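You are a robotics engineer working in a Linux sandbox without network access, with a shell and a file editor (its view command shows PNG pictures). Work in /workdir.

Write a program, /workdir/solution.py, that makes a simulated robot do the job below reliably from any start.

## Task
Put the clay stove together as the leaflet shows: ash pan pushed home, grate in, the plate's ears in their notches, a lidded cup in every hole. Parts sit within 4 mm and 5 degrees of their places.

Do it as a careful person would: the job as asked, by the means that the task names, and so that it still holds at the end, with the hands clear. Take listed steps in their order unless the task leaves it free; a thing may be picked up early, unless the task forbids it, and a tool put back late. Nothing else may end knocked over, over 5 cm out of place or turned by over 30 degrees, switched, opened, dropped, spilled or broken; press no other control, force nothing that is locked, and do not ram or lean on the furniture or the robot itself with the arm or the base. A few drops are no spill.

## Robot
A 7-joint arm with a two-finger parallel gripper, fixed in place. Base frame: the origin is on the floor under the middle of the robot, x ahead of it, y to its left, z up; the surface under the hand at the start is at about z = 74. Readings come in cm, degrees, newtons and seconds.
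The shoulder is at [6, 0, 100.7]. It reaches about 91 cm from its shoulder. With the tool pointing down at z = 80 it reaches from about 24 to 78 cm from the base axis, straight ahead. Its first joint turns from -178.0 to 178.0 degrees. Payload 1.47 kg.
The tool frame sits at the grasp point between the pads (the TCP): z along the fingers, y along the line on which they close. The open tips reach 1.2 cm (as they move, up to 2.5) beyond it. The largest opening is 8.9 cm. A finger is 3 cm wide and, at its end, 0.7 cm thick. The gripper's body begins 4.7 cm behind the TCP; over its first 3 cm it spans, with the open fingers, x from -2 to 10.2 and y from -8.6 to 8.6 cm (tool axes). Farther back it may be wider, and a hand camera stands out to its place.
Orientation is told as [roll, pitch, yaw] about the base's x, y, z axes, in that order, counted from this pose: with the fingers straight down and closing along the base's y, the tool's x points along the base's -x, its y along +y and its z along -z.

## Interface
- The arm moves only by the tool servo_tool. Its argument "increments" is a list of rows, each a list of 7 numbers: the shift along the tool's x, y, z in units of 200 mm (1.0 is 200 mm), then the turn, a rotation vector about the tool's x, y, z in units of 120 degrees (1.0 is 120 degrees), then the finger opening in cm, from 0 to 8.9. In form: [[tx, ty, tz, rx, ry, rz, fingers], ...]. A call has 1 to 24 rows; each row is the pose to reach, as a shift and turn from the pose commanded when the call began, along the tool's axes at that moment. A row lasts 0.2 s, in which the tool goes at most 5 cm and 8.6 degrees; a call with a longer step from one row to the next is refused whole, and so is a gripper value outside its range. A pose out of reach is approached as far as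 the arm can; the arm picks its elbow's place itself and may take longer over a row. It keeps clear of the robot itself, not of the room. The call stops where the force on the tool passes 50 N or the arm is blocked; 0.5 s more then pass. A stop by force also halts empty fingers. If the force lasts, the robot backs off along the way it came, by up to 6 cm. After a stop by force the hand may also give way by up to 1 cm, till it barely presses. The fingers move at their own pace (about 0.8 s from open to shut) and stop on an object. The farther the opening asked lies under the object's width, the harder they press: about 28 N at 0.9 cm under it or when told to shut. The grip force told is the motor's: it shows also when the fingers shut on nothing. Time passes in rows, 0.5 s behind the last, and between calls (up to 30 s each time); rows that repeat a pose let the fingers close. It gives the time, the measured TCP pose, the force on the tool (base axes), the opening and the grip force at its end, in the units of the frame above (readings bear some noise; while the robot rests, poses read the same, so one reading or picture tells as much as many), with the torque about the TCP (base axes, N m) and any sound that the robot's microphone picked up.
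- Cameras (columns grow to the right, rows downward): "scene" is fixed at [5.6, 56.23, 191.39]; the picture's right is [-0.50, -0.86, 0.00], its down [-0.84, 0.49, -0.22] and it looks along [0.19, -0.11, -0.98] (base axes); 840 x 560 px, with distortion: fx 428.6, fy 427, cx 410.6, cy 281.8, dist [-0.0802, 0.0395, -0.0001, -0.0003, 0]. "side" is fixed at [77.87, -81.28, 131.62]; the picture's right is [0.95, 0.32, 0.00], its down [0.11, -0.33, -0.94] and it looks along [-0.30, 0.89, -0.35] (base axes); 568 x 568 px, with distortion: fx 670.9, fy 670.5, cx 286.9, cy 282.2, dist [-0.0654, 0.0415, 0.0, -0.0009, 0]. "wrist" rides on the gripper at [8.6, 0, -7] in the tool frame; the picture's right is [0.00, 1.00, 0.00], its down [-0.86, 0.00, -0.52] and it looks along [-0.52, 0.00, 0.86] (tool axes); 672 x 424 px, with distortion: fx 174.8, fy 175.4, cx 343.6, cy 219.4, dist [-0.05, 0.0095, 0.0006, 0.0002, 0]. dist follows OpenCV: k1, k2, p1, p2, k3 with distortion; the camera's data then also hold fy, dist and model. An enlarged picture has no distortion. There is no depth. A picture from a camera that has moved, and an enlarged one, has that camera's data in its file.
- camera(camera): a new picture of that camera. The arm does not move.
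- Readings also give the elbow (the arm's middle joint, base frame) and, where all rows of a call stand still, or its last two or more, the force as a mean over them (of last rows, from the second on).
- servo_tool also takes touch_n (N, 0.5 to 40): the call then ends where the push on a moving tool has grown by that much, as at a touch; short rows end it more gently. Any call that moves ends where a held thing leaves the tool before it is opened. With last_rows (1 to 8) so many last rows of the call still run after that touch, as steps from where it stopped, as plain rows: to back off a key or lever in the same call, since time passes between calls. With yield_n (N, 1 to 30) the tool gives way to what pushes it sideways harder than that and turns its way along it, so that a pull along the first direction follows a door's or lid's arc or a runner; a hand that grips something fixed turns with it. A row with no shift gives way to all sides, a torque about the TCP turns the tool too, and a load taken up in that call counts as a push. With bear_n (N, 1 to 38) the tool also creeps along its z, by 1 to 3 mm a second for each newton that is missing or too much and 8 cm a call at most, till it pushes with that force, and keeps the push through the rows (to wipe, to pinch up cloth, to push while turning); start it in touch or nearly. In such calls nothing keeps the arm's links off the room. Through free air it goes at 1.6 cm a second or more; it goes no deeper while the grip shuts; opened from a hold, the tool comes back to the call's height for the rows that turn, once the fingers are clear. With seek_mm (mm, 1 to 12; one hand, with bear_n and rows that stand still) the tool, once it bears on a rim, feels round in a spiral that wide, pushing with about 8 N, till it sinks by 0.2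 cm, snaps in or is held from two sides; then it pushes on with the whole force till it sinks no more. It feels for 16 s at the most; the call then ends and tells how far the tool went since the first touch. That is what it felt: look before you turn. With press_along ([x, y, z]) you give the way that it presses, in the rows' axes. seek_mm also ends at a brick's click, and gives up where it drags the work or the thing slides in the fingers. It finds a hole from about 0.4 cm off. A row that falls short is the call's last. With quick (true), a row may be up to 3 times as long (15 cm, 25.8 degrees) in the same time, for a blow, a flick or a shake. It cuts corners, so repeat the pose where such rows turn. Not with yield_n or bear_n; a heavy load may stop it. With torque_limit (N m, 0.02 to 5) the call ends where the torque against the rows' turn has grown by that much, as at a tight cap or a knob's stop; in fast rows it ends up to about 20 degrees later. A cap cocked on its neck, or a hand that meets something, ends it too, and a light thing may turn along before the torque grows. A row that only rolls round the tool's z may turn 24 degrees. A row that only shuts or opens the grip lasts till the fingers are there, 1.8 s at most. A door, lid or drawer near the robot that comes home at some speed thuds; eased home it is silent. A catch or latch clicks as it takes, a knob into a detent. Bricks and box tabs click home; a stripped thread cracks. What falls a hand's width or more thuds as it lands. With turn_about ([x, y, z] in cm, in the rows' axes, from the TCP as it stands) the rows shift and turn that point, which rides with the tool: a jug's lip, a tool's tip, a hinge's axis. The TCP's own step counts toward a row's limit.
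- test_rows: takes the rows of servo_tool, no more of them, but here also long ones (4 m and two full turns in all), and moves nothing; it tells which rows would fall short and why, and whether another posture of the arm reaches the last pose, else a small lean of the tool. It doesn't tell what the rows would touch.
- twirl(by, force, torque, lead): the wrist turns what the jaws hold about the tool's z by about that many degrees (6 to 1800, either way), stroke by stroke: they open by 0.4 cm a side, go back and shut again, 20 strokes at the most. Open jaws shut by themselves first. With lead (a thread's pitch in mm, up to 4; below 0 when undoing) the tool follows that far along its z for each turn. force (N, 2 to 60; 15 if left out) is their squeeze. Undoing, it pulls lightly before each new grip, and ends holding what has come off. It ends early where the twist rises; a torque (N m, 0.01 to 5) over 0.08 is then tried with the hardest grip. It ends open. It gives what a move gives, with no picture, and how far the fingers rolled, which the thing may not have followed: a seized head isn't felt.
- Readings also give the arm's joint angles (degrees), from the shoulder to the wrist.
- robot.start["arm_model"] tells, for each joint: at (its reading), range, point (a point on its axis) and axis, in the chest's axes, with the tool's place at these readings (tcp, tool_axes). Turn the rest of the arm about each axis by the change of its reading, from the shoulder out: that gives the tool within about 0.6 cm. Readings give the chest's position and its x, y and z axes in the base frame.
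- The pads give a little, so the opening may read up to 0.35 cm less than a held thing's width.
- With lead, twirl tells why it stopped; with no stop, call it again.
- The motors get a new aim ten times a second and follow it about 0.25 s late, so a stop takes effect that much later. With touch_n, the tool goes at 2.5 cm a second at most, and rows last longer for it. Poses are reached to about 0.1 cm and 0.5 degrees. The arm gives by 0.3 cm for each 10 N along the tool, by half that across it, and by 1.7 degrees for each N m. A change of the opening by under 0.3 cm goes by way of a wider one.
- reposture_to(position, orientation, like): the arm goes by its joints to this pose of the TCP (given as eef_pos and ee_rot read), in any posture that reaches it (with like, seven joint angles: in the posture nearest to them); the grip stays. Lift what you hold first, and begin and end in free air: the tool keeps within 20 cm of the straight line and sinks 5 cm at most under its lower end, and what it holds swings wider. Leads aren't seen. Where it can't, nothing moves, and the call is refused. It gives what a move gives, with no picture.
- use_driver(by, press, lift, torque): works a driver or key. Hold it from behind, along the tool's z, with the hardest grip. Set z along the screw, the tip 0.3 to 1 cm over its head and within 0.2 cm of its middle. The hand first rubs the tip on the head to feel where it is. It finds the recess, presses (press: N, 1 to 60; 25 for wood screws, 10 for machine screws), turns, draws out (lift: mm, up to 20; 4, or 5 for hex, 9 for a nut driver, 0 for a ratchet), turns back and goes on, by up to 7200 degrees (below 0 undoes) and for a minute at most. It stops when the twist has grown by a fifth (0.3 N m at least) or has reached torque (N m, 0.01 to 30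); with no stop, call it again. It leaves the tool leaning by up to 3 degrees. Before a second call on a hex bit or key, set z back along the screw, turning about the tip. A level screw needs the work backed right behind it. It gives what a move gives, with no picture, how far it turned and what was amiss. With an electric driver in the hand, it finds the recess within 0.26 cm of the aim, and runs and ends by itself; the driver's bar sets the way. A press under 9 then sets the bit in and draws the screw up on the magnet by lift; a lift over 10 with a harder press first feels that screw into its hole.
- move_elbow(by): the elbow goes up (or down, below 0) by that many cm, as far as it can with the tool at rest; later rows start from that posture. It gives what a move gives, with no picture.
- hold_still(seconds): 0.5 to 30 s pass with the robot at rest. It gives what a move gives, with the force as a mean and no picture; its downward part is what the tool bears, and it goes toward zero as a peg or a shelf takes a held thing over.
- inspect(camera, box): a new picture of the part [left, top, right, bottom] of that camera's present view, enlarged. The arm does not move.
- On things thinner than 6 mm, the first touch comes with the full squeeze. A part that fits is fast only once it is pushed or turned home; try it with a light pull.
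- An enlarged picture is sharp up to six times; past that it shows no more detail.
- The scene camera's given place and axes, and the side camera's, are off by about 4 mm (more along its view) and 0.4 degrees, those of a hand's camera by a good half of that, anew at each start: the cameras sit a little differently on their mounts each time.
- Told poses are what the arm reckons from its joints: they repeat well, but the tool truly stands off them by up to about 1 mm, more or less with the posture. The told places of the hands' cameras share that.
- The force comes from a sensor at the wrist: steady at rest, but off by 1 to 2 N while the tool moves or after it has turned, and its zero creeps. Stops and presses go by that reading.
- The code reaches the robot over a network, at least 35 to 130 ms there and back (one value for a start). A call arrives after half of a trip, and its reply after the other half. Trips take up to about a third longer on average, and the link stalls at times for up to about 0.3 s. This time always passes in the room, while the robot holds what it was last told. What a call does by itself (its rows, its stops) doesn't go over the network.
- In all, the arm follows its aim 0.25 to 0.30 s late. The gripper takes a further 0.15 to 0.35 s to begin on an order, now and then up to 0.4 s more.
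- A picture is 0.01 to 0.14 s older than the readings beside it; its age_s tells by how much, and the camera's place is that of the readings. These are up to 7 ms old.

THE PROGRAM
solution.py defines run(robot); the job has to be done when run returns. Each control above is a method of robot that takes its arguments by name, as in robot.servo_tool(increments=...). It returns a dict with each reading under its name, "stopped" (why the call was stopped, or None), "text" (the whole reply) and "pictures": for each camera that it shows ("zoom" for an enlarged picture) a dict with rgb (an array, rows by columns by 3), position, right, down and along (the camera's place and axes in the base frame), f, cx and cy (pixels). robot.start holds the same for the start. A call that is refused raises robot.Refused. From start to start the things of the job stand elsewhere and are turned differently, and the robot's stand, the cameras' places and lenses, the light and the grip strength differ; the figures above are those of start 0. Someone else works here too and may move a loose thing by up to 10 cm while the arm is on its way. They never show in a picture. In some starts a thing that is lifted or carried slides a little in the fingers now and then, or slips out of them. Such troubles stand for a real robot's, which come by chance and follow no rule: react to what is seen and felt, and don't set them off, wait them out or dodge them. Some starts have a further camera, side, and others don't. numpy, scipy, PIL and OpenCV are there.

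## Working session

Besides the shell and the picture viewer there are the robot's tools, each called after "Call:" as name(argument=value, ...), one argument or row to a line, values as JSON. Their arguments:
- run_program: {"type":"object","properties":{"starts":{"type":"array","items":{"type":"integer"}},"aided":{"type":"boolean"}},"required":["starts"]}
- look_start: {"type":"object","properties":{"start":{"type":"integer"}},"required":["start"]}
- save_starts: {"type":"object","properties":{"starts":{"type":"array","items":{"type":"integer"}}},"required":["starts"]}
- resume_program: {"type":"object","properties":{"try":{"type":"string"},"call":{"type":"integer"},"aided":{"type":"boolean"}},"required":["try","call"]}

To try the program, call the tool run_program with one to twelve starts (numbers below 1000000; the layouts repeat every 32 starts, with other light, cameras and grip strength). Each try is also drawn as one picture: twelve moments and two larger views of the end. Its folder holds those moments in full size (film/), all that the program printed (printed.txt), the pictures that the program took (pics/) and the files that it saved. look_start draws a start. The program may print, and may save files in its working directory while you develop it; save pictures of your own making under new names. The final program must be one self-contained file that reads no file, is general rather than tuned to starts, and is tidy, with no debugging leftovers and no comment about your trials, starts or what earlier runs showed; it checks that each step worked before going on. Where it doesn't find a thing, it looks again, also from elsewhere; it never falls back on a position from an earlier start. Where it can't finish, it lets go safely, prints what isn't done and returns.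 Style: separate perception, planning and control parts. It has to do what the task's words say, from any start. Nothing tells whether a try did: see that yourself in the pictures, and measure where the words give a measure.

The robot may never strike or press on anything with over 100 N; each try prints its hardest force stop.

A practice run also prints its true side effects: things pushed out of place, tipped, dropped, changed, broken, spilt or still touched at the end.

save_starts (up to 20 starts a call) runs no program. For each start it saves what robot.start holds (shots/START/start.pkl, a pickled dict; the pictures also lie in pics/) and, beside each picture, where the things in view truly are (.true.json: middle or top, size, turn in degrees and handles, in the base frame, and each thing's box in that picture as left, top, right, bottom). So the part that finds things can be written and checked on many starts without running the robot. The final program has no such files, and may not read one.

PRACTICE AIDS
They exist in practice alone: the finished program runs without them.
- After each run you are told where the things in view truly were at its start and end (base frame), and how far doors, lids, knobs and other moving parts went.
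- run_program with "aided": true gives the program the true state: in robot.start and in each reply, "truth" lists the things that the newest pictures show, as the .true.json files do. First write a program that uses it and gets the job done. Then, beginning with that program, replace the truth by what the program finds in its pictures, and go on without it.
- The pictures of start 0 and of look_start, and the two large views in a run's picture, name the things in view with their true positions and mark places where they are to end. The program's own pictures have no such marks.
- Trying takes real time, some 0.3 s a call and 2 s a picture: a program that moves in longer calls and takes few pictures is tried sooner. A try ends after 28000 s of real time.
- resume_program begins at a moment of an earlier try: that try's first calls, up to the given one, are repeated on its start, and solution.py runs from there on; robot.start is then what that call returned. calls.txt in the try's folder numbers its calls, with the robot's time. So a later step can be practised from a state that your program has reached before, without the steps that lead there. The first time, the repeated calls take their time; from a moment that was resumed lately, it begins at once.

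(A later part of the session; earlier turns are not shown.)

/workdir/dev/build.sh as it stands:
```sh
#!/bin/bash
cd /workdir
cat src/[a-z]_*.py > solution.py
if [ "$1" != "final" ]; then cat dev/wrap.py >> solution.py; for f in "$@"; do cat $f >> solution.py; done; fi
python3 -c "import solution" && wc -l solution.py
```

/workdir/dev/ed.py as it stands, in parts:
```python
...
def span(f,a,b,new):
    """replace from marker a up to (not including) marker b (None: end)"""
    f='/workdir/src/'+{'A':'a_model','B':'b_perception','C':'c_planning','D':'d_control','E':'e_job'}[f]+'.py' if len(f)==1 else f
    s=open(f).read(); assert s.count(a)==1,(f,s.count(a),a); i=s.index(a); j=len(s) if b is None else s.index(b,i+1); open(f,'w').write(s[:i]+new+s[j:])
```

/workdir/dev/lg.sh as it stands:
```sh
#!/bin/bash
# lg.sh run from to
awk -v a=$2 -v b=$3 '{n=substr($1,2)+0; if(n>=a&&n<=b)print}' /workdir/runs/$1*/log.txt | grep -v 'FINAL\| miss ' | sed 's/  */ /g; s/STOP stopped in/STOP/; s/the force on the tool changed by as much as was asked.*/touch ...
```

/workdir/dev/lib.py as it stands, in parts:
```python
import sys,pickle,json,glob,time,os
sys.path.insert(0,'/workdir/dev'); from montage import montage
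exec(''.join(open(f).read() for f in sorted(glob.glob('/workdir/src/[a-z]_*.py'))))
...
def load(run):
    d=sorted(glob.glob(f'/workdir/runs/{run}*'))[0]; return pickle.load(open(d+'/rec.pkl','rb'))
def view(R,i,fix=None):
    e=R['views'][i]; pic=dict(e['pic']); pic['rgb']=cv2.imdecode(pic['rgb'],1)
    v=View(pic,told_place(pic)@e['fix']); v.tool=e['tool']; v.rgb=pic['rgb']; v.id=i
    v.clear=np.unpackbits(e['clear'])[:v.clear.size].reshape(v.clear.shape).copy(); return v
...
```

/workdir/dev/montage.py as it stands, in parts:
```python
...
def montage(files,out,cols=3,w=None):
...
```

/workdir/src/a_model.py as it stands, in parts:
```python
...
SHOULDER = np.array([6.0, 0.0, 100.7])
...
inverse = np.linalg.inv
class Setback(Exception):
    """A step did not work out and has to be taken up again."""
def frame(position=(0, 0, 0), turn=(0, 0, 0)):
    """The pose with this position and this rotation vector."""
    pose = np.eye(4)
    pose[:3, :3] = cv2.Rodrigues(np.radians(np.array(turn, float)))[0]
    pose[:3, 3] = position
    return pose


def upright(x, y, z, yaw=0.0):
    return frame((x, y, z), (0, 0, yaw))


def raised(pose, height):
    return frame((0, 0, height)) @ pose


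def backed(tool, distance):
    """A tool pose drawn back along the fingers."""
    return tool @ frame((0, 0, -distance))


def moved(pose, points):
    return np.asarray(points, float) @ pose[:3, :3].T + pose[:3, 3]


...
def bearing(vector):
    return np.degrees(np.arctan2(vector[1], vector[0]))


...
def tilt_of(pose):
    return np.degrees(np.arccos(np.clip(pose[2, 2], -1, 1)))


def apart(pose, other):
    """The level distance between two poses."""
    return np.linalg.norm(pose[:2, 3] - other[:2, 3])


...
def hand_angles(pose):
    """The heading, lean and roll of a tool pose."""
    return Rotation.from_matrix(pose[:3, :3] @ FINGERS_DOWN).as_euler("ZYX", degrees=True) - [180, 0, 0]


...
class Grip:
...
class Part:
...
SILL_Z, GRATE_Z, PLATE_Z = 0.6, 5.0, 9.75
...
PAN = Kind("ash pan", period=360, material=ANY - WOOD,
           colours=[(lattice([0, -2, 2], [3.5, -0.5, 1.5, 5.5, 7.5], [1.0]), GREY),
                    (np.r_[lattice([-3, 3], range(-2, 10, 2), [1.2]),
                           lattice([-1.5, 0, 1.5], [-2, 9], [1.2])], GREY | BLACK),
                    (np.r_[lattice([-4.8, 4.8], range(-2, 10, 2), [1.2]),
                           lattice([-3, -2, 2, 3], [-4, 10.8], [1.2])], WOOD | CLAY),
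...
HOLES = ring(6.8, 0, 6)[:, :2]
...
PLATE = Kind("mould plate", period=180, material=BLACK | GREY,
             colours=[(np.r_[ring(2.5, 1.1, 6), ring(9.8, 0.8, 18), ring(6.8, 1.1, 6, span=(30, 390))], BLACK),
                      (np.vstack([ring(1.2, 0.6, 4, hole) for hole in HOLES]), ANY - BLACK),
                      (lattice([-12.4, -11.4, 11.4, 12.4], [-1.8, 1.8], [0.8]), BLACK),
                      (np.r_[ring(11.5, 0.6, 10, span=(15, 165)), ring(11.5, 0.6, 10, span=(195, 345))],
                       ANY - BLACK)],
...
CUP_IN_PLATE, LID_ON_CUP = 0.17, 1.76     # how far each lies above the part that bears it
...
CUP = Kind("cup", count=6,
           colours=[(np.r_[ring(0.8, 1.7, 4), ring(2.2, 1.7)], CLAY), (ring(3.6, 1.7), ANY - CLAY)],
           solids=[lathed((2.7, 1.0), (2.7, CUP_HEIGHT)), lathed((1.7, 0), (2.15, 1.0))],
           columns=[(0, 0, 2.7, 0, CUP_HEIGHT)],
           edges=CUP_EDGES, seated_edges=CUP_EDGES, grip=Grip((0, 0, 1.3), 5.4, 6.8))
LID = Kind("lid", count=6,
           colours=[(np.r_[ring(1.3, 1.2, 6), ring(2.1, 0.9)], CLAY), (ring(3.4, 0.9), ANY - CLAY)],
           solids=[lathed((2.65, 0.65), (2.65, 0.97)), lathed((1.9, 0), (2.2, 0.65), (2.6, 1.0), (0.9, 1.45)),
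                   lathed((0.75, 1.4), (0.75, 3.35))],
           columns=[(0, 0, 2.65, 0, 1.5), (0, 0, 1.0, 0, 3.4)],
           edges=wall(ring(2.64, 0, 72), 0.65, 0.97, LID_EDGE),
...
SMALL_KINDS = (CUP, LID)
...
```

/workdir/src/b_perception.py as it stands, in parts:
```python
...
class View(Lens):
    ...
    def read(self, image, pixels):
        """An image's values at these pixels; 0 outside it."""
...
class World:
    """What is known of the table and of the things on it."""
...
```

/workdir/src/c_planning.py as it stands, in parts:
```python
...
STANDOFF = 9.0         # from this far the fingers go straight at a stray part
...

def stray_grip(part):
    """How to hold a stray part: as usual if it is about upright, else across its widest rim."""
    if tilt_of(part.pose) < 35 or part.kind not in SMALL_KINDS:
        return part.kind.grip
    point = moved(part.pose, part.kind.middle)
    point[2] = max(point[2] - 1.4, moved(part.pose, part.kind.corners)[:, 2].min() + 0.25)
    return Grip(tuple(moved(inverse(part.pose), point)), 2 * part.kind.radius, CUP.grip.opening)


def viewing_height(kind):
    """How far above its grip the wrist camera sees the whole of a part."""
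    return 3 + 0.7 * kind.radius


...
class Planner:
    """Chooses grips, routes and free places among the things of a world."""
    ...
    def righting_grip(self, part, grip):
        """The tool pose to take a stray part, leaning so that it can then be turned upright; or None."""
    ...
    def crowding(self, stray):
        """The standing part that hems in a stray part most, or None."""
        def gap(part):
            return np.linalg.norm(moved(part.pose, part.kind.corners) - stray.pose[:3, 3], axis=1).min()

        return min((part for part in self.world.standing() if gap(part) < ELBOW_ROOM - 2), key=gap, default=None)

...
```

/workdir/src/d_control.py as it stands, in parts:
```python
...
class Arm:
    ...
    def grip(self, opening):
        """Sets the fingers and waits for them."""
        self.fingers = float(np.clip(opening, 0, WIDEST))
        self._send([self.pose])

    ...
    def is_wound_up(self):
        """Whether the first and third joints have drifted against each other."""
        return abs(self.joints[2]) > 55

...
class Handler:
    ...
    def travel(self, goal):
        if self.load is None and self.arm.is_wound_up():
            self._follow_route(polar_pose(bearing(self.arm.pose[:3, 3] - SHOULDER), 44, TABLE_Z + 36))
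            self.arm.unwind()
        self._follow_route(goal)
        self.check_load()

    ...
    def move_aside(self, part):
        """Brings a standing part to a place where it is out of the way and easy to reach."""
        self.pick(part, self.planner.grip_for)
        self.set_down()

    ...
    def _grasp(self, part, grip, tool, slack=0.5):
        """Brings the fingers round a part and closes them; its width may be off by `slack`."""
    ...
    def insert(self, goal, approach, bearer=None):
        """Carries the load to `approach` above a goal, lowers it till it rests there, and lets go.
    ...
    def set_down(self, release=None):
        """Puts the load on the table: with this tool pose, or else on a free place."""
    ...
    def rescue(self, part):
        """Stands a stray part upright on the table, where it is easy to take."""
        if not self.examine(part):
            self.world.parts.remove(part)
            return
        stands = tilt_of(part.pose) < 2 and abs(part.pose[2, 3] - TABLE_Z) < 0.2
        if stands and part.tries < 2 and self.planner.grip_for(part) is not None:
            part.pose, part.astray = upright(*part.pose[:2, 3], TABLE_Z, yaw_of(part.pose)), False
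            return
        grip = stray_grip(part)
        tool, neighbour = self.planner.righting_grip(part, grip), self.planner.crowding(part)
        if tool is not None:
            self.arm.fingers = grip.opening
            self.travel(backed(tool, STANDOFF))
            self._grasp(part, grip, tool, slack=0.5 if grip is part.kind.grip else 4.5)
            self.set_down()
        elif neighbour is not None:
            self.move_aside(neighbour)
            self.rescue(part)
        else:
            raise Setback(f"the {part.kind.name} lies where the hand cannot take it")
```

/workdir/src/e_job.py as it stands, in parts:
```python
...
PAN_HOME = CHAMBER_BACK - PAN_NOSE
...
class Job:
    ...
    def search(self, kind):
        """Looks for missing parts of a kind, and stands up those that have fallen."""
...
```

```bash
cd /workdir; for s in 26 29 25; do echo "-- $s"; grep -B3 "SETBACK the lid lies where" runs/022_start$s/log.txt | sed 's/  */ /g' | grep "SILH\|measure" | cut -c1-190 | head -8; done; grep -n "DROPPING mould" runs/022_start23/log.txt; grep "FINAL clay cup lid" runs/022_start2[69]/log.txt | sed 's/  */ /g'
```

```text
-- 26
[637 1034] SILHOUETTE pic 631 634 637 lid [ 58.2 -11.3 86.08] tilt 38 share 0.98 cpu 2 err [0.06 0. 0.01] dyaw 0.0 true tilt 38
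[653 1063] SILHOUETTE pic 647 650 653 lid [ 58.22 -11.29 86.11] tilt 38 share 0.98 cpu 3 err [0.08 0. 0.05] dyaw 0.0 true tilt 38
[669 1093] SILHOUETTE pic 663 666 669 lid [ 58.22 -11.3 86.11] tilt 38 share 0.98 cpu 3 err [0.08 0.03 0.06] dyaw 0.0 true tilt 38
[685 1123] SILHOUETTE pic 679 682 685 lid [ 58.21 -11.29 86.14] tilt 38 share 0.98 cpu 3 err [0.06 0.05 0.07] dyaw 0.0 true tilt 38
[701 1153] SILHOUETTE pic 695 698 701 lid [ 58.23 -11.28 86.11] tilt 38 share 0.96 cpu 3 err [0.09 0.02 0.05] dyaw 0.0 true tilt 38
[717 1183] SILHOUETTE pic 711 714 717 lid [ 58.21 -11.26 86.1 ] tilt 38 share 0.96 cpu 3 err [0.07 0.03 0.04] dyaw 0.0 true tilt 38
[733 1214] SILHOUETTE pic 727 730 733 lid [ 58.2 -11.3 86.03] tilt 38 share 0.97 cpu 2 err [ 0.06 0.02 -0.02] dyaw 0.0 true tilt 38
[749 1243] SILHOUETTE pic 743 746 749 lid [ 58.21 -11.31 86.08] tilt 39 share 0.98 cpu 2 err [ 0.04 0.03 -0.01] dyaw 0.0 true tilt 38
-- 29
[649 1065] SILHOUETTE pic 643 646 649 lid [52.42 6.87 86.16] tilt 39 share 0.91 cpu 2 err [ 0.09 -0.12 0.09] dyaw 0.0 true tilt 37
[665 1095] SILHOUETTE pic 659 662 665 lid [52.4 6.89 86.11] tilt 37 share 0.91 cpu 2 err [ 0.1 -0.15 0.07] dyaw 0.0 true tilt 37
[681 1125] SILHOUETTE pic 675 678 681 lid [52.38 6.93 86.17] tilt 36 share 0.90 cpu 3 err [ 0.05 -0.12 0.14] dyaw 0.0 true tilt 37
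[699 1160] SILHOUETTE pic 693 696 699 lid [52.4 6.88 86.14] tilt 39 share 0.91 cpu 3 err [ 0.06 -0.1 0.06] dyaw 0.0 true tilt 37
[715 1191] SILHOUETTE pic 709 712 715 lid [52.4 6.89 86.1 ] tilt 37 share 0.91 cpu 3 err [ 0.07 -0.13 0.05] dyaw 0.0 true tilt 37
[731 1221] SILHOUETTE pic 725 728 731 lid [52.38 6.91 86.12] tilt 38 share 0.91 cpu 2 err [ 0.08 -0.1 0.07] dyaw 0.0 true tilt 37
[747 1251] SILHOUETTE pic 741 744 747 lid [52.4 6.88 86.12] tilt 37 share 0.91 cpu 3 err [ 0.07 -0.14 0.07] dyaw 0.0 true tilt 37
[763 1282] SILHOUETTE pic 757 760 763 lid [52.4 6.9 86.15] tilt 37 share 0.91 cpu 2 err [ 0.08 -0.12 0.11] dyaw 0.0 true tilt 37
-- 25
[571 948] SILHOUETTE pic 565 568 571 lid [51.31 4.14 74. ] tilt 0 share 0.98 cpu 4 err [ 0.01 -0.06 0. ] dyaw 0.0 true tilt 0
[571 948] measure pic 565 568 571 lid [51.3 4.14 74. ] yaw 0.0 tilt 0.7 share 0.84 moved [-0.01 0. 0. ] err [ 0. -0.04 0. ] dyaw 0.0 true tilt 0
[587 982] SILHOUETTE pic 581 584 587 lid [51.27 4.15 74.01] tilt 0 share 0.99 cpu 4 err [-0.03 -0.05 0.01] dyaw 0.0 true tilt 0
[587 982] measure pic 581 584 587 lid [51.28 4.14 74.02] yaw -0.0 tilt 0.3 share 0.88 moved [ 0.01 -0.01 0.01] err [-0.01 -0.05 0.02] dyaw 0.0 true tilt 0
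225:[185 320]     DROPPING mould plate from [32.04 61.13 86.66] stove dist 16.1
runs/022_start26/log.txt:[752 1252] FINAL clay cup lid [ 5.99 3.49 13.4 ] -55 0
runs/022_start26/log.txt:[752 1252] FINAL clay cup lid [ 0.35 2.79 13.4 ] 28 38
runs/022_start26/log.txt:[752 1252] FINAL clay cup lid [37.28 -9.06 1.7 ] 5 0
runs/022_start26/log.txt:[752 1252] FINAL clay cup lid [-0.13 7.12 13.4 ] 142 0
runs/022_start26/log.txt:[752 1252] FINAL clay cup lid [ 45.89 -22.43 1.7 ] -79 0
runs/022_start26/log.txt:[752 1252] FINAL clay cup lid [ 32.08 -20.31 1.7 ] -180 0
runs/022_start29/log.txt:[784 1326] FINAL clay cup lid [ 0. 6.9 13.4] 36 0
runs/022_start29/log.txt:[784 1326] FINAL clay cup lid [50.8 -9.8 1.7] 77 0
runs/022_start29/log.txt:[784 1326] FINAL clay cup lid [ 2. 2. 13.4] 59 37
runs/022_start29/log.txt:[784 1326] FINAL clay cup lid [ 6.1 3.5 13.4] -60 0
runs/022_start29/log.txt:[784 1326] FINAL clay cup lid [-6. 3.4 13.4] 52 0
runs/022_start29/log.txt:[784 1326] FINAL clay cup lid [ 39.3 -15.9 1.7] 146 0
```

```bash
cd /workdir; python3 - <<'E'
exec(open('dev/lib.py').read().split("if __name__")[0])
ims=[]
for r,ids in (('022_start26',(631,634,637)),('022_start29',(643,646,649)),('022_start25',(565,568,571))):
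    R=load(r)
    for i in ids: ims.append(np.array(view(R,i).rgb[...,::-1]))
montage(ims,'/workdir/view/m.jpg',3,480)
E
dev/lg.sh 022_start23 183 260 200 | grep -v "held \[" | cut -c1-170 | head -70
```

```text
[183 316] . servo 9 6 [28.29,77.96,78.67] [0.2,38.2,-99.9] F [-0.1,0.1,-0.2] w 4.99 q [69,64,7,66,-1,13,-9] 
[184 317] . servo 1 [28.29,77.96,78.68] [0.1,38.2,-99.9] F [-0.3,-0.7,0.3] w 2.2 q [69,64,7,66,-1,13,-9] 
[184 317] > insert
[185 320] . servo 11 [31.29,60.72,91.33] [0.3,38.0,-149.7] F [1.0,-0.4,-6.1] w 2.2 q [115,34,-49,107,-6,22,53] 
[185 320] DROPPING mould plate from [32.04 61.13 86.66] stove dist 16.1
[186 321] . servo 1 [31.41,60.77,91.37] [0.2,38.0,-149.7] F [0.8,-0.2,-0.2] w 3.04 q [115,34,-49,107,-6,22,52] 
[186 321] CHANGED plate [32.8,63.5,81.9] yaw 1.0 tilt 36 z [73.1,90.8]
[187 323] . servo 3 [31.4,60.71,94.31] [0.3,38.0,-149.7] F [0.6,-0.1,-0.6] w 3.04 q [116,31,-50,106,-7,25,52] 
[188 324] . servo 1 [31.41,60.72,94.31] [0.3,38.0,-149.7] F [0.8,-0.2,-0.6] w 0.93 q [116,31,-50,106,-7,25,52] 
[188 324] SETBACK the mould plate slipped out
[188 324] > recover
[188 324] > free_hand
[189 325] . servo 1 [31.41,60.72,94.31] [0.3,38.0,-149.7] F [0.5,0.0,-0.4] w 2.2 q [116,31,-50,106,-7,25,52] 
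[190 326] . servo 3 [31.41,60.71,94.31] [0.3,38.0,-149.7] F [0.5,0.0,-0.3] w 2.2 q [116,31,-50,106,-7,25,52] 
[192 327] world pic 192 cup(48.0,1.2) cup(60.7,26.1) lid(43.4,29.9) lid(50.7,10.0) lid(58.9,15.2) lid(71.7,13.0) cup(26.0,20.8) lid(31.4,13.6) cup(39.0,21.2) cup(52.1,23.
[193 330] . servo 10 [31.74,44.55,100.65] [0.0,0.3,-120.0] F [0.2,-0.8,0.0] w 8.87 q [91,8,-34,102,5,71,-4] 
[195 331] measure pic 195 stove [31.8 44.65 73.99] yaw -47.1 tilt 0.0 share 0.54 moved [ 0. 0.07 -0. ] err [-0.1 0.15 -0.01] dyaw -0.1 true tilt 0
[195 331] > fit_plate
[195 331] > seat mould plate
[195 331] > search mould plate
[196 333] . servo 3 [31.82,44.58,100.53] [0.1,-0.4,-120.1] F [0.3,-0.8,0.1] w 8.87 q [91,9,-34,101,5,72,-4] 
[198 334] > rescue mould plate[32.92 46.46 86.19]
[198 334] > examine mould plate[32.92 46.46 86.19]
[199 338] . servo 19 [36.48,42.14,100.7] [-0.1,-22.3,130.0] F [0.0,-1.2,0.4] w 8.87 q [91,9,-50,105,31,71,81] 
[202 344] . servo 18 [33.14,46.89,101.68] [0.2,-1.9,-119.9] F [0.2,-1.2,-0.4] w 8.87 q [90,17,-35,90,10,78,-7] 
[205 349] . servo 18 [27.36,47.45,100.6] [-0.3,-21.9,-10.0] F [-0.6,-2.0,3.2] w 8.87 q [94,7,-20,106,-21,67,-88] 
[207 350] SILHOUETTE pic 201 204 207 mould plate [39.62 53.19 92.12] tilt 49 share 0.54 cpu 2 err [ 5.8 -11.61 11.67] dyaw -54.9 true tilt 36
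[208 358] . servo 22 [47.35,-6.22,100.55] [-0.2,-10.5,-137.8] F [0.7,-0.6,0.5] w 8.87 q [55,-10,-56,115,-15,79,-38] 
[209 362] . servo 20 [11.63,-31.65,108.02] [0.1,0.3,100.4] F [0.3,-1.3,0.4] w 8.87 q [-14,-48,-41,125,-30,94,32] 
[210 362] world pic 210 cup(26.1,20.7) cup(39.0,21.2) cup(48.0,1.2) cup(52.0,38.1) cup(52.1,23.3) cup(60.7,26.1) lid(10.1,38.9) lid(31.7,13.3) lid(43.4,29.8) lid(50.7,10.
[210 362] world pic 210 cup(26.1,20.7) cup(39.0,21.2) cup(48.0,1.2) cup(52.0,38.1) cup(52.1,23.3) cup(60.7,26.1) lid(10.1,38.9) lid(31.7,13.3) lid(43.4,29.8) lid(50.7,10.
[210 362] > rescue mould plate[33.84 64.6 74.94]
[210 362] > examine mould plate[33.84 64.6 74.94]
[211 368] . servo 22 [55.15,-9.6,89.6] [-0.2,-10.4,117.6] F [0.3,-1.1,0.8] w 8.87 q [109,-31,-114,108,-21,66,65] 
[212 373] . servo 22 [51.18,45.18,89.56] [-0.2,-19.2,132.6] F [-0.3,-1.2,-0.4] w 8.87 q [175,-76,-91,74,-59,84,116] {'out of reach,approached as far as the arm can': 'row
[212 373] SETBACK the arm did not arrive: out of reach
[212 373] > recover
[212 373] > free_hand
[213 374] . servo 1 [51.24,45.11,89.68] [-0.1,-19.2,132.6] F [0.1,-1.8,0.0] w 8.87 q [175,-75,-91,74,-59,84,116] 
[214 375] . servo 5 [51.38,45.05,90.44] [-0.2,-19.7,132.1] F [0.1,-1.3,-0.1] w 8.87 q [175,-72,-94,73,-55,83,115] {'out of reach,approached as far as the arm can': 'row 2
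[214 375] SETBACK the arm did not arrive: out of reach
[214 375] > recover
[214 375] > free_hand
[215 376] . servo 1 [51.37,45.05,90.43] [-0.2,-19.7,132.1] F [0.3,-1.3,0.3] w 8.87 q [175,-73,-94,73,-55,83,115] 
[216 377] . servo 4 [51.41,44.99,91.2] [-0.3,-19.7,132.1] F [0.3,-1.4,-0.1] w 8.87 q [175,-72,-93,73,-54,84,115] {'out of reach,approached as far as the arm can': 'row 2 
[216 377] SETBACK the arm did not arrive: out of reach
[216 377] > recover
[216 377] > free_hand
[217 378] . servo 1 [51.41,45.0,91.18] [-0.2,-19.7,132.1] F [0.1,-1.3,0.0] w 8.87 q [175,-72,-93,73,-54,84,115] 
[218 379] . servo 4 [51.49,44.86,91.96] [-0.3,-19.7,132.1] F [0.3,-1.3,0.0] w 8.87 q [176,-71,-93,72,-54,84,115] {'out of reach,approached as far as the arm can': 'row 2 
[218 379] SETBACK the arm did not arrive: out of reach
[218 379] > recover
[218 379] > free_hand
[219 379] . servo 1 [51.48,44.86,91.94] [-0.2,-19.7,132.1] F [0.0,-1.2,0.0] w 8.87 q [176,-71,-93,72,-54,84,115] 
[220 380] . servo 4 [51.46,44.84,92.6] [-0.2,-19.7,131.6] F [0.9,-1.0,0.0] w 8.87 q [176,-71,-93,72,-53,85,116] {'out of reach,approached as far as the arm can': 'row 2 (
[220 380] SETBACK the arm did not arrive: out of reach
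[220 380] > recover
[220 380] > free_hand
[221 381] . servo 1 [51.47,44.79,92.62] [-0.2,-19.7,131.6] F [0.4,-1.3,0.3] w 8.87 q [175,-71,-93,72,-53,85,116] 
[222 382] . servo 3 [51.62,44.67,93.32] [-0.7,-19.5,131.8] F [0.2,-1.7,0.0] w 8.87 q [175,-72,-90,72,-56,86,116] {'out of reach,approached as far as the arm can': 'row 2 
[224 383] world pic 224 cup(48.0,1.2) cup(52.1,23.3) cup(60.7,26.1) lid(10.1,38.9) lid(31.7,13.3) lid(50.7,10.0) lid(58.8,15.3) lid(71.7,13.0) plate(33.8,64.6) cup(51.9,3
[225 387] . servo 16 [37.36,30.79,109.95] [-0.1,0.1,-135.5] F [0.5,-0.9,0.4] w 8.87 q [156,-63,-58,98,-55,114,44] 
[226 390] . repos 0 [37.36,30.86,109.88] [-0.2,0.1,-135.3] F [0.4,-0.9,0.4] w 8.87 q [55,-7,-10,103,-1,84,1] 
[227 392] . servo 9 [31.84,44.54,100.66] [0.1,-0.2,-120.1] F [0.0,-0.7,0.1] w 8.87 q [61,8,-1,101,0,71,0] 
[229 394] measure pic 229 stove [31.83 44.59 73.99] yaw -47.0 tilt 0.0 share 0.61 moved [ 0.04 0. -0.01] err [-0.07 0.09 -0.01] dyaw -0.0 true tilt 0
[229 394] > fit_plate
[229 394] > seat mould plate
[229 394] > rescue mould plate[33.84 64.6 74.94]
[229 394] > examine mould plate[33.84 64.6 74.94]
[230 398] . servo 18 [37.97,60.82,89.49] [-0.3,-21.9,136.8] F [0.2,-1.5,-0.2] w 8.87 q [60,46,-8,66,30,68,87] 
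```

View /workdir/view/m.jpg

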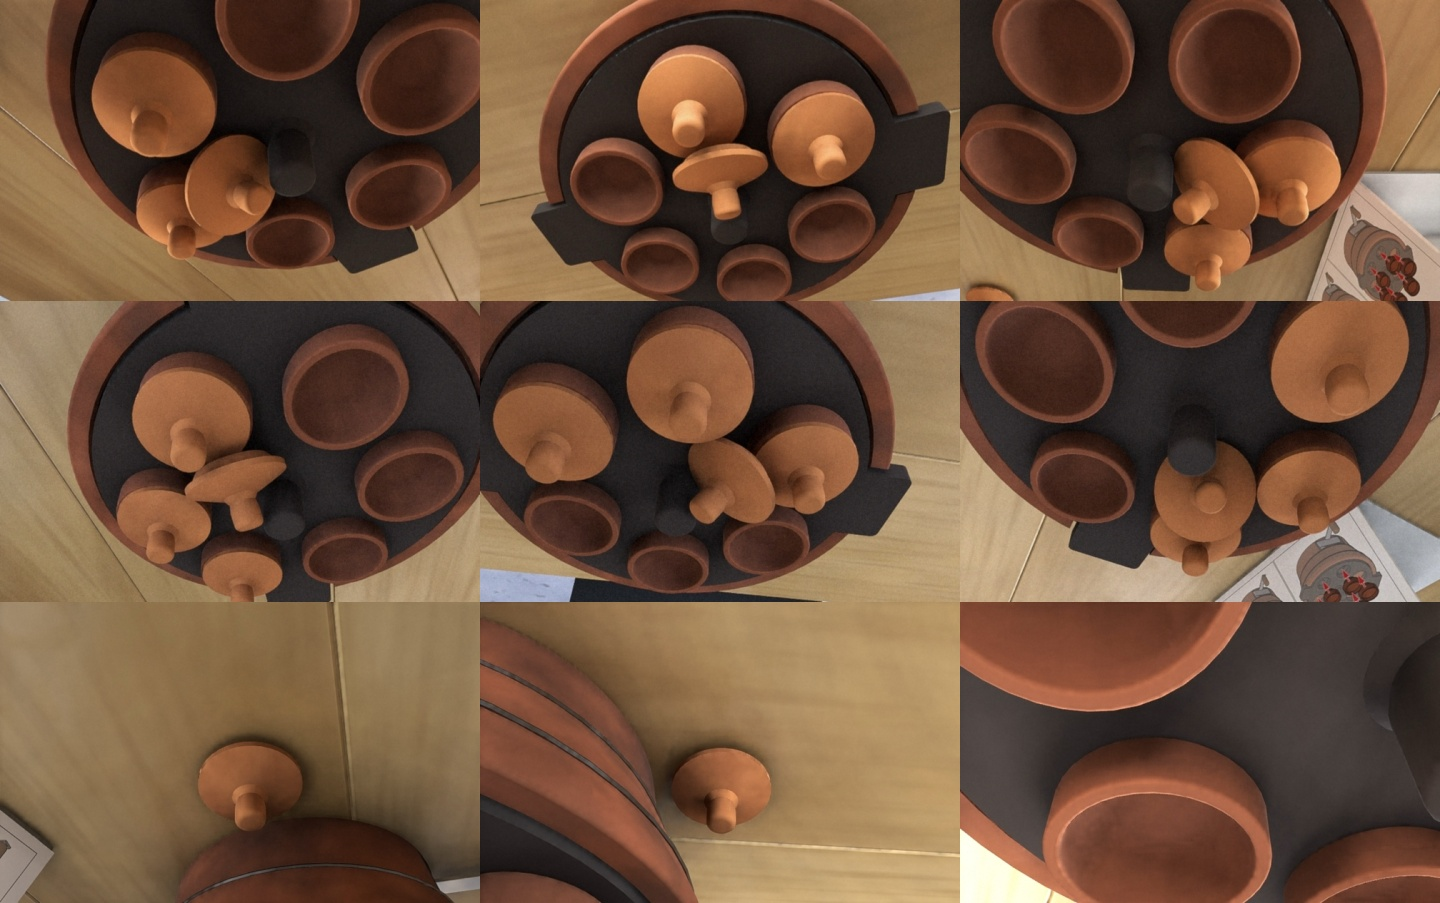

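```bash
cd /workdir; sed -n 205,216p runs/022_start23/calls.txt | cut -c1-100; cat > solution.py <<'E'
def run(robot):
    r=robot.start; print(r['eef_pos'],r['ee_rot'],r['joint angles'],r['elbow'])
    for i in range(3):
        r=robot.move_elbow(by=20); print(r['time_s'],r['eef_pos'],r['ee_rot'],r['joint angles'],r['elbow'],r['stopped'],r['text'][:200])
E
```

```text
205 349.4 s servo_tool
206 350.5 s hold_still
207 350.5 s inspect
208 357.7 s servo_tool
209 362.3 s servo_tool
210 362.4 s camera
211 368.5 s servo_tool
212 373.1 s servo_tool
213 373.9 s servo_tool
214 374.9 s servo_tool
215 375.7 s servo_tool
216 376.8 s servo_tool
```

Call:
resume_program(
  try="022_start23",
  call=212,
)

```text
start 23: the program ran to its end; ended at 376 s after 3 calls; force stops 0; side effects: none; picture: runs/023_start23/film.png
truly, at the start (base frame, cm): clay stove middle [31.9, 44.5, 79.3], turned -47.0 degrees; ash pan middle [-9.4, 60.6, 75.6], turned 47.0 degrees; fire grate middle [8.5, 60.4, 75.7], turned -41.0 degrees; mould plate middle [28.5, 78.7, 76.2], turned 50.0 degrees; clay cake cup middle [39.0, 21.2, 75.2], turned -40.0 degrees; clay cup lid middle [10.0, 38.8, 75.7], turned -91.0 degrees; clay cake cup middle [60.7, 25.9, 75.2], turned 53.0 degrees; clay cup lid middle [43.4, 29.7, 75.7], turned -104.0 degrees; clay cake cup middle [47.9, 1.0, 75.2], turned 154.0 degrees; clay cup lid middle [58.9, 15.0, 75.7], turned -19.0 degrees; clay cake cup middle [26.1, 20.7, 75.2], turned 34.0 degrees; clay cup lid middle [31.7, 13.2, 75.7], turned -11.0 degrees; clay cake cup middle [52.2, 38.0, 75.2], turned -46.0 degrees; clay cup lid middle [71.7, 12.8, 75.7], turned -114.0 degrees; clay cake cup middle [52.1, 23.1, 75.2], turned 114.0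 degrees; clay cup lid middle [50.7, 9.9, 75.7], turned 42.0 degrees
truly, at the end (base frame, cm): clay stove middle [31.9, 44.5, 79.3], turned -47.0 degrees; ash pan middle [27.8, 40.8, 76.2], turned -47.0 degrees; fire grate middle [31.9, 44.6, 80.7], turned -76.0 degrees; mould plate middle [32.8, 63.5, 81.9], turned 1.0 degrees; clay cake cup middle [39.0, 21.2, 75.2], turned -40.0 degrees; clay cup lid middle [10.0, 38.8, 75.7], turned -91.0 degrees; clay cake cup middle [60.7, 25.9, 75.2], turned 53.0 degrees; clay cup lid middle [43.4, 29.7, 75.7], turned -104.0 degrees; clay cake cup middle [47.9, 1.0, 75.2], turned 154.0 degrees; clay cup lid middle [58.9, 15.0, 75.7], turned -19.0 degrees; clay cake cup middle [26.1, 20.7, 75.2], turned 34.0 degrees; clay cup lid middle [31.7, 13.2, 75.7], turned -11.0 degrees; clay cake cup middle [52.2, 38.0, 75.2], turned -46.0 degrees; clay cup lid middle [71.7, 12.8, 75.7], turned -114.0 degrees; clay cake cup middle [52.1, 23.1, 75.2], turned 114.0 degrees; clay cup lid middle [50.7, 9.9, 75.7], turned 42.0 degrees
[51.19, 45.19, 89.58] [-0.2, -19.2, 132.6] [175.4, -75.5, -90.9, 73.7, -58.7, 84.4, 116.4] [34.71, 2.92, 107.91]
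374.1 [51.24, 45.11, 89.65] [-0.2, -19.2, 132.6] [175.4, -73.9, -92.7, 73.7, -56.6, 83.3, 115.7] [34.6, 2.89, 108.61] None time_s: 374.1
eef_pos: [51.24, 45.11, 89.65]
ee_rot: [-0.2, -19.2, 132.6]
force: [0.3, -1.6, 0.1]
torque: [0.22, 0.05, -0.06]
grip_width: 8.87
finger_force: 0.0
joint angles: [175.4, -73.9, -92.7, 73.
374.9 [51.23, 45.12, 89.64] [-0.2, -19.2, 132.6] [175.4, -74.0, -92.7, 73.8, -56.6, 83.3, 115.7] [34.6, 2.89, 108.61] None time_s: 374.9
eef_pos: [51.23, 45.12, 89.64]
ee_rot: [-0.2, -19.2, 132.6]
force: [0.3, -1.5, 0.0]
torque: [0.21, 0.06, -0.05]
grip_width: 8.87
finger_force: 0.1
joint angles: [175.4, -74.0, -92.7, 73.
375.8 [51.23, 45.12, 89.64] [-0.2, -19.2, 132.6] [175.4, -73.9, -92.7, 73.8, -56.6, 83.3, 115.7] [34.6, 2.89, 108.61] None time_s: 375.8
eef_pos: [51.23, 45.12, 89.64]
ee_rot: [-0.2, -19.2, 132.6]
force: [0.2, -1.4, -0.1]
torque: [0.2, 0.04, -0.05]
grip_width: 8.87
finger_force: 0.0
joint angles: [175.4, -73.9, -92.7, 73.
```

```bash
cd /workdir; cat > dev/t_q.py <<'E'
import sys,glob,re,numpy as np
for pat in sys.argv[1:]:
  for d in sorted(glob.glob(f'runs/{pat}*')):
    Q=[];n=0
    for l in open(d+'/log.txt'):
        m=re.search(r'\. (\w+) .*?\[([-\d.]+), ([-\d.]+), ([-\d.]+)\].* q \[(.*?)\]',l)
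        if m:
            q=np.array(m[5].split(','),float); b=np.degrees(np.arctan2(float(m[3]),float(m[2])-6)); Q.append([*q,q[0]-b]); n+=m[1]=='repos'
    Q=np.array(Q); print(d[5:],'repost',n,'max|q|',abs(Q).max(0).astype(int),'n dev>55',(abs(Q[:,7])>55).sum())
E
python3 dev/t_q.py 019 020 021 022; python3 -c "
import pickle; s=pickle.load(open('shots/0/start.pkl','rb')); m=s['arm_model']; print([j['range'] for j in (m['joints'] if 'joints' in m else m)])"
```

```text
019_start1 repost 3 max|q| [176  72 114 167  86  92 166 115] n dev>55 25
019_start2 repost 1 max|q| [ 90  65 131 171  55  87 144 125] n dev>55 8
019_start3 repost 2 max|q| [132  60  72 157  43  90 156  69] n dev>55 14
019_start4 repost 2 max|q| [ 83  58 133 167  41  89 169 127] n dev>55 9
019_start6 repost 3 max|q| [162  65 114 155  39  96 161  97] n dev>55 16
019_start7 repost 1 max|q| [175  78  93 175  32 111  97 110] n dev>55 9
020_start2 repost 1 max|q| [ 92  65 132 171  56  87 143 126] n dev>55 9
020_start4 repost 3 max|q| [ 82  60  77 167  44  89 169  80] n dev>55 10
020_start7 repost 0 max|q| [ 75  61  48 154  46  94 175  65] n dev>55 2
021_start10 repost 2 max|q| [ 95  68 103 180  71  86 165  75] n dev>55 12
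021_start14 repost 1 max|q| [ 89  59 122 162  71  91 171 112] n dev>55 10
021_start15 repost 1 max|q| [160  59 116 159  32  96 161 100] n dev>55 9
021_start16 repost 1 max|q| [109  64 134 177  29  87 158 127] n dev>55 7
021_start17 repost 0 max|q| [112  56  51 170  22  88 176  50] n dev>55 0
021_start18 repost 1 max|q| [ 81  64 127 158  36  88 165 120] n dev>55 5
021_start19 repost 1 max|q| [ 82  57 136 175  30  91 174 131] n dev>55 9
021_start21 repost 0 max|q| [ 91  57  93 178  34  84 176  91] n dev>55 3
021_start9 repost 1 max|q| [ 86  60  46 159  54  88 173  52] n dev>55 0
022_start22 repost 1 max|q| [104  54 135 169  34 101 156 129] n dev>55 7
022_start23 repost 1 max|q| [176  76 114 169  59 114 156 131] n dev>55 17
022_start25 repost 3 max|q| [107  65 109 175  79 101 160 118] n dev>55 16
022_start26 repost 1 max|q| [ 80  64  67 173  48 102 161  87] n dev>55 13
022_start29 repost 3 max|q| [ 94  60  85 181  74 105 162  74] n dev>55 11
022_start30 repost 0 max|q| [ 91  64  48 165  62  85 170  45] n dev>55 0Traceback (most recent call last):
  File "<string>", line 2, in <module>
    import pickle; s=pickle.load(open('shots/0/start.pkl','rb')); m=s['arm_model']; print([j['range'] for j in (m['joints'] if 'joints' in m else m)])
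                                                                                           ~^^^^^^^^^
TypeError: string indices must be integers, not 'str'
```

```bash
cd /workdir; python3 -c "
import pickle; s=pickle.load(open('shots/0/start.pkl','rb')); m=s['arm_model']; print(m)" | cut -c1-1200; for r in 019_start1 021_start15; do echo $r; grep -E "\. (servo|repos)" runs/$r/log.txt | sed 's/  */ /g; s/F \[[^]]*\] w [0-9.]*//' | cut -c1-110 | awk '{ if ($0 ~ /q \[1[3-7][0-9]/ || $0 ~ /repos/) {if(!p) print prev; print; p=1} else p=0; prev=$0}' | head -24; done
```

```text
{'at': [25.49, 1.1, 4.83, 93.12, -0.09, 85.73, -149.62], 'range': [[-175.0, 175.0], [-116.0, 118.0], [-175.0, 175.0], [-3.0, 181.0], [-175.0, 175.0], [-95.0, 178.0], [-175.0, 175.0]], 'point': [[6.0, 0.0, 0.0], [6.0, 0.0, 0.0], [6.51, 0.24, 29.29], [11.04, 2.89, 29.19], [41.02, 20.42, 34.41], [41.02, 20.42, 34.41], [47.59, 24.26, 24.71]], 'axis': [[0.0, 0.0, 1.0], [-0.4303, 0.9027, 0.0], [0.0173, 0.0082, 0.9998], [-0.5048, 0.8632, 0.0016], [0.8608, 0.5036, -0.0735], [-0.5049, 0.8632, 0.0001], [0.0007, 0.0006, -1.0]], 'slides': [False, False, False, False, False, False, False], 'tcp': [47.6, 24.27, 9.73], 'tool_axes': [[-1.0, 0.0009, -0.0007], [0.0009, 1.0, 0.0006], [0.0007, 0.0006, -1.0]]}
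019_start1
[47 102] . servo 3 [23.31, 40.44, 109.98] [0.0, -0.1, -113.1]  q [-25, 30, 113, 101, -28, 92, 23] 
[48 105] . repos 0 [23.37, 40.44, 110.0] [-0.1, 0.0, -112.9]  q [87, -8, -18, 103, -2, 84, 2] 
[82 166] . servo 1 [20.85, 77.92, 78.62] [-0.2, 37.9, -94.4]  q [81, 60, -1, 72, 23, 11, -26] 
[83 171] . servo 17 [31.08, 45.42, 91.94] [0.1, 37.7, -135.5]  q [158, 16, -92, 144, 15, 2, 12] 
[85 172] . servo 3 [31.2, 45.29, 91.82] [0.2, 37.7, -135.4]  q [158, 16, -92, 144, 15, 2, 12] 
[86 174] . servo 7 4 [31.23, 45.34, 89.61] [-0.5, 37.7, -135.8]  q [145, 15, -79, 145, 14, -3, 13] 
[87 177] . servo 14 8 [31.22, 45.3, 88.36] [-0.3, 37.9, -135.8]  q [138, 16, -72, 145, 13, -5, 14] STOP stoppe
[88 178] . servo 1 [31.3, 45.37, 88.39] [-0.3, 37.9, -135.8]  q [138, 16, -71, 145, 13, -5, 14] 
[89 181] . servo 9 [31.25, 45.32, 100.78] [-0.3, 37.9, -135.8]  q [176, 28, -113, 137, 34, 21, -5] 
[91 184] . servo 9 [27.39, 38.39, 109.89] [-0.1, 0.4, -119.4]  q [157, 28, -114, 102, 26, 90, -21] 
[92 188] . repos 0 [27.42, 38.35, 109.88] [-0.1, 0.3, -119.5]  q [42, -8, 17, 104, 2, 84, -2] 
[197 343] . servo 13 [26.17, 39.06, 109.99] [0.2, 0.2, -117.5]  q [-19, -25, 65, 102, 23, 89, -19] 
[198 346] . repos 0 [26.19, 39.03, 109.92] [0.1, 0.3, -117.6]  q [46, -8, 16, 104, 2, 84, -2] 
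021_start15
[95 172] . servo 1 [11.56, 79.01, 78.51] [-0.2, 38.3, -93.7]  q [84, 59, 2, 75, -5, 8, 3] 
[96 177] . servo 18 [34.57, 49.25, 91.9] [0.1, 38.2, -164.9]  q [134, 28, -71, 125, -12, 22, 66] 
[99 179] . servo 3 [34.62, 49.19, 91.68] [-0.5, 38.1, -165.7]  q [133, 28, -71, 125, -12, 22, 66] 
[100 181] . servo 7 4 [34.63, 49.22, 89.48] [-0.4, 38.1, -165.2]  q [130, 30, -67, 126, -11, 19, 66] 
[102 186] . servo 1 [34.56, 49.34, 88.2] [-0.4, 38.2, -165.2]  q [128, 31, -65, 126, -10, 17, 67] 
[103 188] . servo 9 [34.56, 49.22, 100.55] [-0.4, 38.1, -165.2]  q [146, 19, -84, 119, -17, 35, 64] 
[106 193] . servo 11 [28.02, 38.06, 109.98] [0.2, 0.3, -120.0]  q [160, 23, -116, 102, 21, 88, -18] 
[107 197] . repos 0 [27.98, 38.03, 109.99] [0.3, 0.4, -120.0]  q [46, -8, 13, 104, 2, 84, -1] 
```

```bash
cd /workdir; cat > /tmp/e.py <<'E'
import sys; sys.path.insert(0,'/workdir/dev'); from ed import *
span('C','def stray_grip(part):','def viewing_height','''def stray_grips(part):
    """The ways to hold a stray part: as usual unless it is tilted too far, or across its widest rim."""
    kind = part.kind
    if tilt_of(part.pose) < (35 if kind is CUP else 60):
        yield kind.grip
    if kind in SMALL_KINDS:
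        point = moved(part.pose, kind.middle)
        point[2] = max(point[2] - 1.4, moved(part.pose, kind.corners)[:, 2].min() + 0.25)
        yield Grip(tuple(moved(inverse(part.pose), point)), 2 * kind.radius, CUP.grip.opening)


''')
span('D','''        grip = stray_grip(part)''',None,'''        for grip in stray_grips(part):
            tool = self.planner.righting_grip(part, grip)
            if tool is not None:
                self.arm.fingers = grip.opening
                self.travel(backed(tool, STANDOFF))
                self._grasp(part, grip, tool, slack=0.5 if grip is part.kind.grip else 4.5)
                self.set_down()
                return
        neighbour = self.planner.crowding(part)
        if neighbour is None:
            raise Setback(f"the {part.kind.name} lies where the hand cannot take it")
        self.move_aside(neighbour)
        self.rescue(part)
''')
sub('D','''        return abs(self.joints[2]) > 55''','''        return max(abs(self.joints[2]), abs(self.joints[0] - bearing(self.pose[:3, 3] - SHOULDER))) > 55''')
E
python3 /tmp/e.py; cat > dev/t_stray.py <<'E'
exec(open('dev/lib.py').read().split("if __name__")[0])
def world(x,y,yaw,lids=0):
    w=World(SHOULDER[:2]); w.stove=upright(x,y,74,yaw); w.parts=[Part(PAN,w.stove@upright(0,PAN_HOME,SILL_Z),True),Part(PLATE,raised(w.stove,PLATE_Z),True)]
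    H=sorted((w.stove@upright(*h,PLATE_Z+CUP_IN_PLATE) for h in HOLES),key=lambda p:-apart(p,frame(SHOULDER)))
    w.parts+=[Part(CUP,h,True) for h in H]+[Part(LID,raised(h,LID_ON_CUP),True) for h in H[:lids]]
    return w
def can(w,p):
    w.parts.append(p); P=Planner(w); r='.'
    for g in stray_grips(p):
        t=P.righting_grip(p,g)
        if t is not None: r='k' if g is p.kind.grip else 'r'; break
    w.parts.pop(); return r,t
if __name__=='__main__':
  for r,st,n in (('022_start26',(54.3,-11.2,-87),2),('022_start29',(50,10,-90),3)):
    R=load(r)
    for s in R['sil'][-4:]:
        c,t=can(world(*st,n),Part(LID,s['pose'],astray=True)); print(r,c,t is not None and hand_angles(t))
  for st in ((50.5,16.6,-89),(36,48,-45),(60,10,-90)):
    w=world(*st)
    for kind,d in ((LID,11.9),(LID,12.5),(LID,13.5),(CUP,12.2),(CUP,13.5)):
        print(st,kind.name,d,''.join(can(w,Part(kind,w.stove@upright(0,0,0,a)@upright(d,0,0),astray=True))[0] for a in range(0,360,15)))
E
time python3 dev/t_stray.py
```

```text
022_start26 k [-354.62   20.      0.  ]
022_start26 k [-353.46   20.      0.  ]
022_start26 k [-355.55   20.      0.  ]
022_start26 k [-357.09   10.      0.  ]
022_start29 k [-253.13  -35.     -0.  ]
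022_start29 k [-71.2  30.    0. ]
022_start29 k [-71.91  30.     0.  ]
022_start29 k [-72.64  30.     0.  ]
(50.5, 16.6, -89) lid 11.9 rrrrr.......rrrrr.r..rrr
(50.5, 16.6, -89) lid 12.5 kkkkr......rrkkkk.k.rkkk
(50.5, 16.6, -89) lid 13.5 kkkkkk....rrkkkkkkk.kkkk
(50.5, 16.6, -89) cup 12.2 kkkkk......rkkkkk.k.rkkk
(50.5, 16.6, -89) cup 13.5 kkkkkk....kkkkkkkrk.kkkk
(36, 48, -45) lid 11.9 rr..........rrrrr.r.rrrr
(36, 48, -45) lid 12.5 krr.........rkkkk.k.kkkk
(36, 48, -45) lid 13.5 kkkr.......rkkkkkkkrkkkk
(36, 48, -45) cup 12.2 kkr.........rkkkk.k.kkkk
(36, 48, -45) cup 13.5 kkkr.......rkkkkkkkrkkkk
(60, 10, -90) lid 11.9 rr..........rrrrr.r.rrrr
(60, 10, -90) lid 12.5 krr.........rkkkk.k.kkkk
(60, 10, -90) lid 13.5 kkkr.......rkkkkkkkkkkkk
(60, 10, -90) cup 12.2 kkr.........kkkkk.k.kkkk
(60, 10, -90) cup 13.5 kkkr.......kkkkkkkkkkkkk
real	7m56.367s
user	7m54.384s
sys	0m1.444s
```

```bash
cd /workdir; for s in 23 25 29; do echo "-- $s"; grep -E "SETBACK|DROPPING|SILH|> (rescue|insert|set_down|move_aside)" runs/022_start$s/log.txt | sed 's/  */ /g' | grep -B3 "left the tool" | cut -c1-150; done; for s in 25 30; do echo "-- $s"; grep -E "SETBACK|DROPPING|SILH|CHANGED" runs/022_start$s/log.txt | sed 's/  */ /g' | grep -B5 "no longer" | cut -c1-150; done
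```

```text
-- 23
[339 565] > insert mould plate[31.83 44.62 83.75]
[360 595] > insert mould plate[31.83 44.62 83.75]
[381 626] > insert mould plate[31.83 44.62 83.75]
[382 628] SETBACK the arm did not arrive: stopped in row 8: the held thing left the tool
-- 25
[394 666] DROPPING lid from [42.53 1.09 84.36] stove dist 17.4
[397 670] SETBACK the lid slipped out
[415 695] > insert cup[57.4 16.73 83.93]
[416 698] SETBACK the arm did not arrive: stopped in row 9: the held thing left the tool
[434 725] > insert cup[57.4 16.73 83.93]
[456 757] > insert cup[53.9 22.52 83.93]
[457 760] SETBACK the arm did not arrive: stopped in row 12: the held thing left the tool
-- 29
[470 759] SILHOUETTE pic 464 467 470 lid [46.59 4. 85.63] tilt 0 share 1.00 cpu 2 err [-0.01 -0.11 -0.07] dyaw 0.0 true tilt 0
[473 774] > set_down
[488 797] > insert cup[53.53 15.94 83.93]
[489 800] SETBACK the arm did not arrive: stopped in row 10: the held thing left the tool
--
[544 873] > rescue lid[52.03 -3.06 74.69]
[553 891] SILHOUETTE pic 547 550 553 lid [50.67 -1.8 76.66] tilt 128 share 0.96 cpu 4 err [ 0.01 -0.04 0.02] dyaw 0.0 true tilt 128
[557 911] > set_down
[558 913] SETBACK the arm did not arrive: stopped in row 10: the held thing left the tool
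-- 25
[224 387] CHANGED p lid [45.8, 38.8, 75.7] yaw -158.0 tilt 0 z [74.0, 77.3]
[226 390] SETBACK the cup slipped out
[233 398] SETBACK the cup is hard to reach
[249 424] SILHOUETTE pic 243 246 249 cup [53.09 29.9 76.46] tilt 179 share 0.97 cpu 3 err [ 0.1 -0.08 0.06] dyaw 0.0 true tilt 180
[258 455] CHANGED e cup [33.9, 54.6, 75.2] yaw -158.0 tilt 0 z [74.0, 76.4]
[262 463] SETBACK the cup is no longer where it was
-- 30
[442 705] CHANGED e cup [61.5, -27.3, 75.2] yaw 30.0 tilt 180 z [74.0, 76.4]
[444 708] SETBACK the cup slipped out
[456 723] SETBACK the cup does not stand as expected
[473 752] SILHOUETTE pic 467 470 473 cup [ 61.5 -27.29 76.43] tilt 180 share 0.95 cpu 3 err [0. 0.01 0.03] dyaw 0.0 true tilt 180
[480 775] CHANGED e cup [42.5, -40.4, 75.2] yaw -96.0 tilt 0 z [74.0, 76.4]
[505 815] SETBACK the cup is no longer where it was
```

```bash
cd /workdir; dev/build.sh
```

```text
1869 solution.py
```

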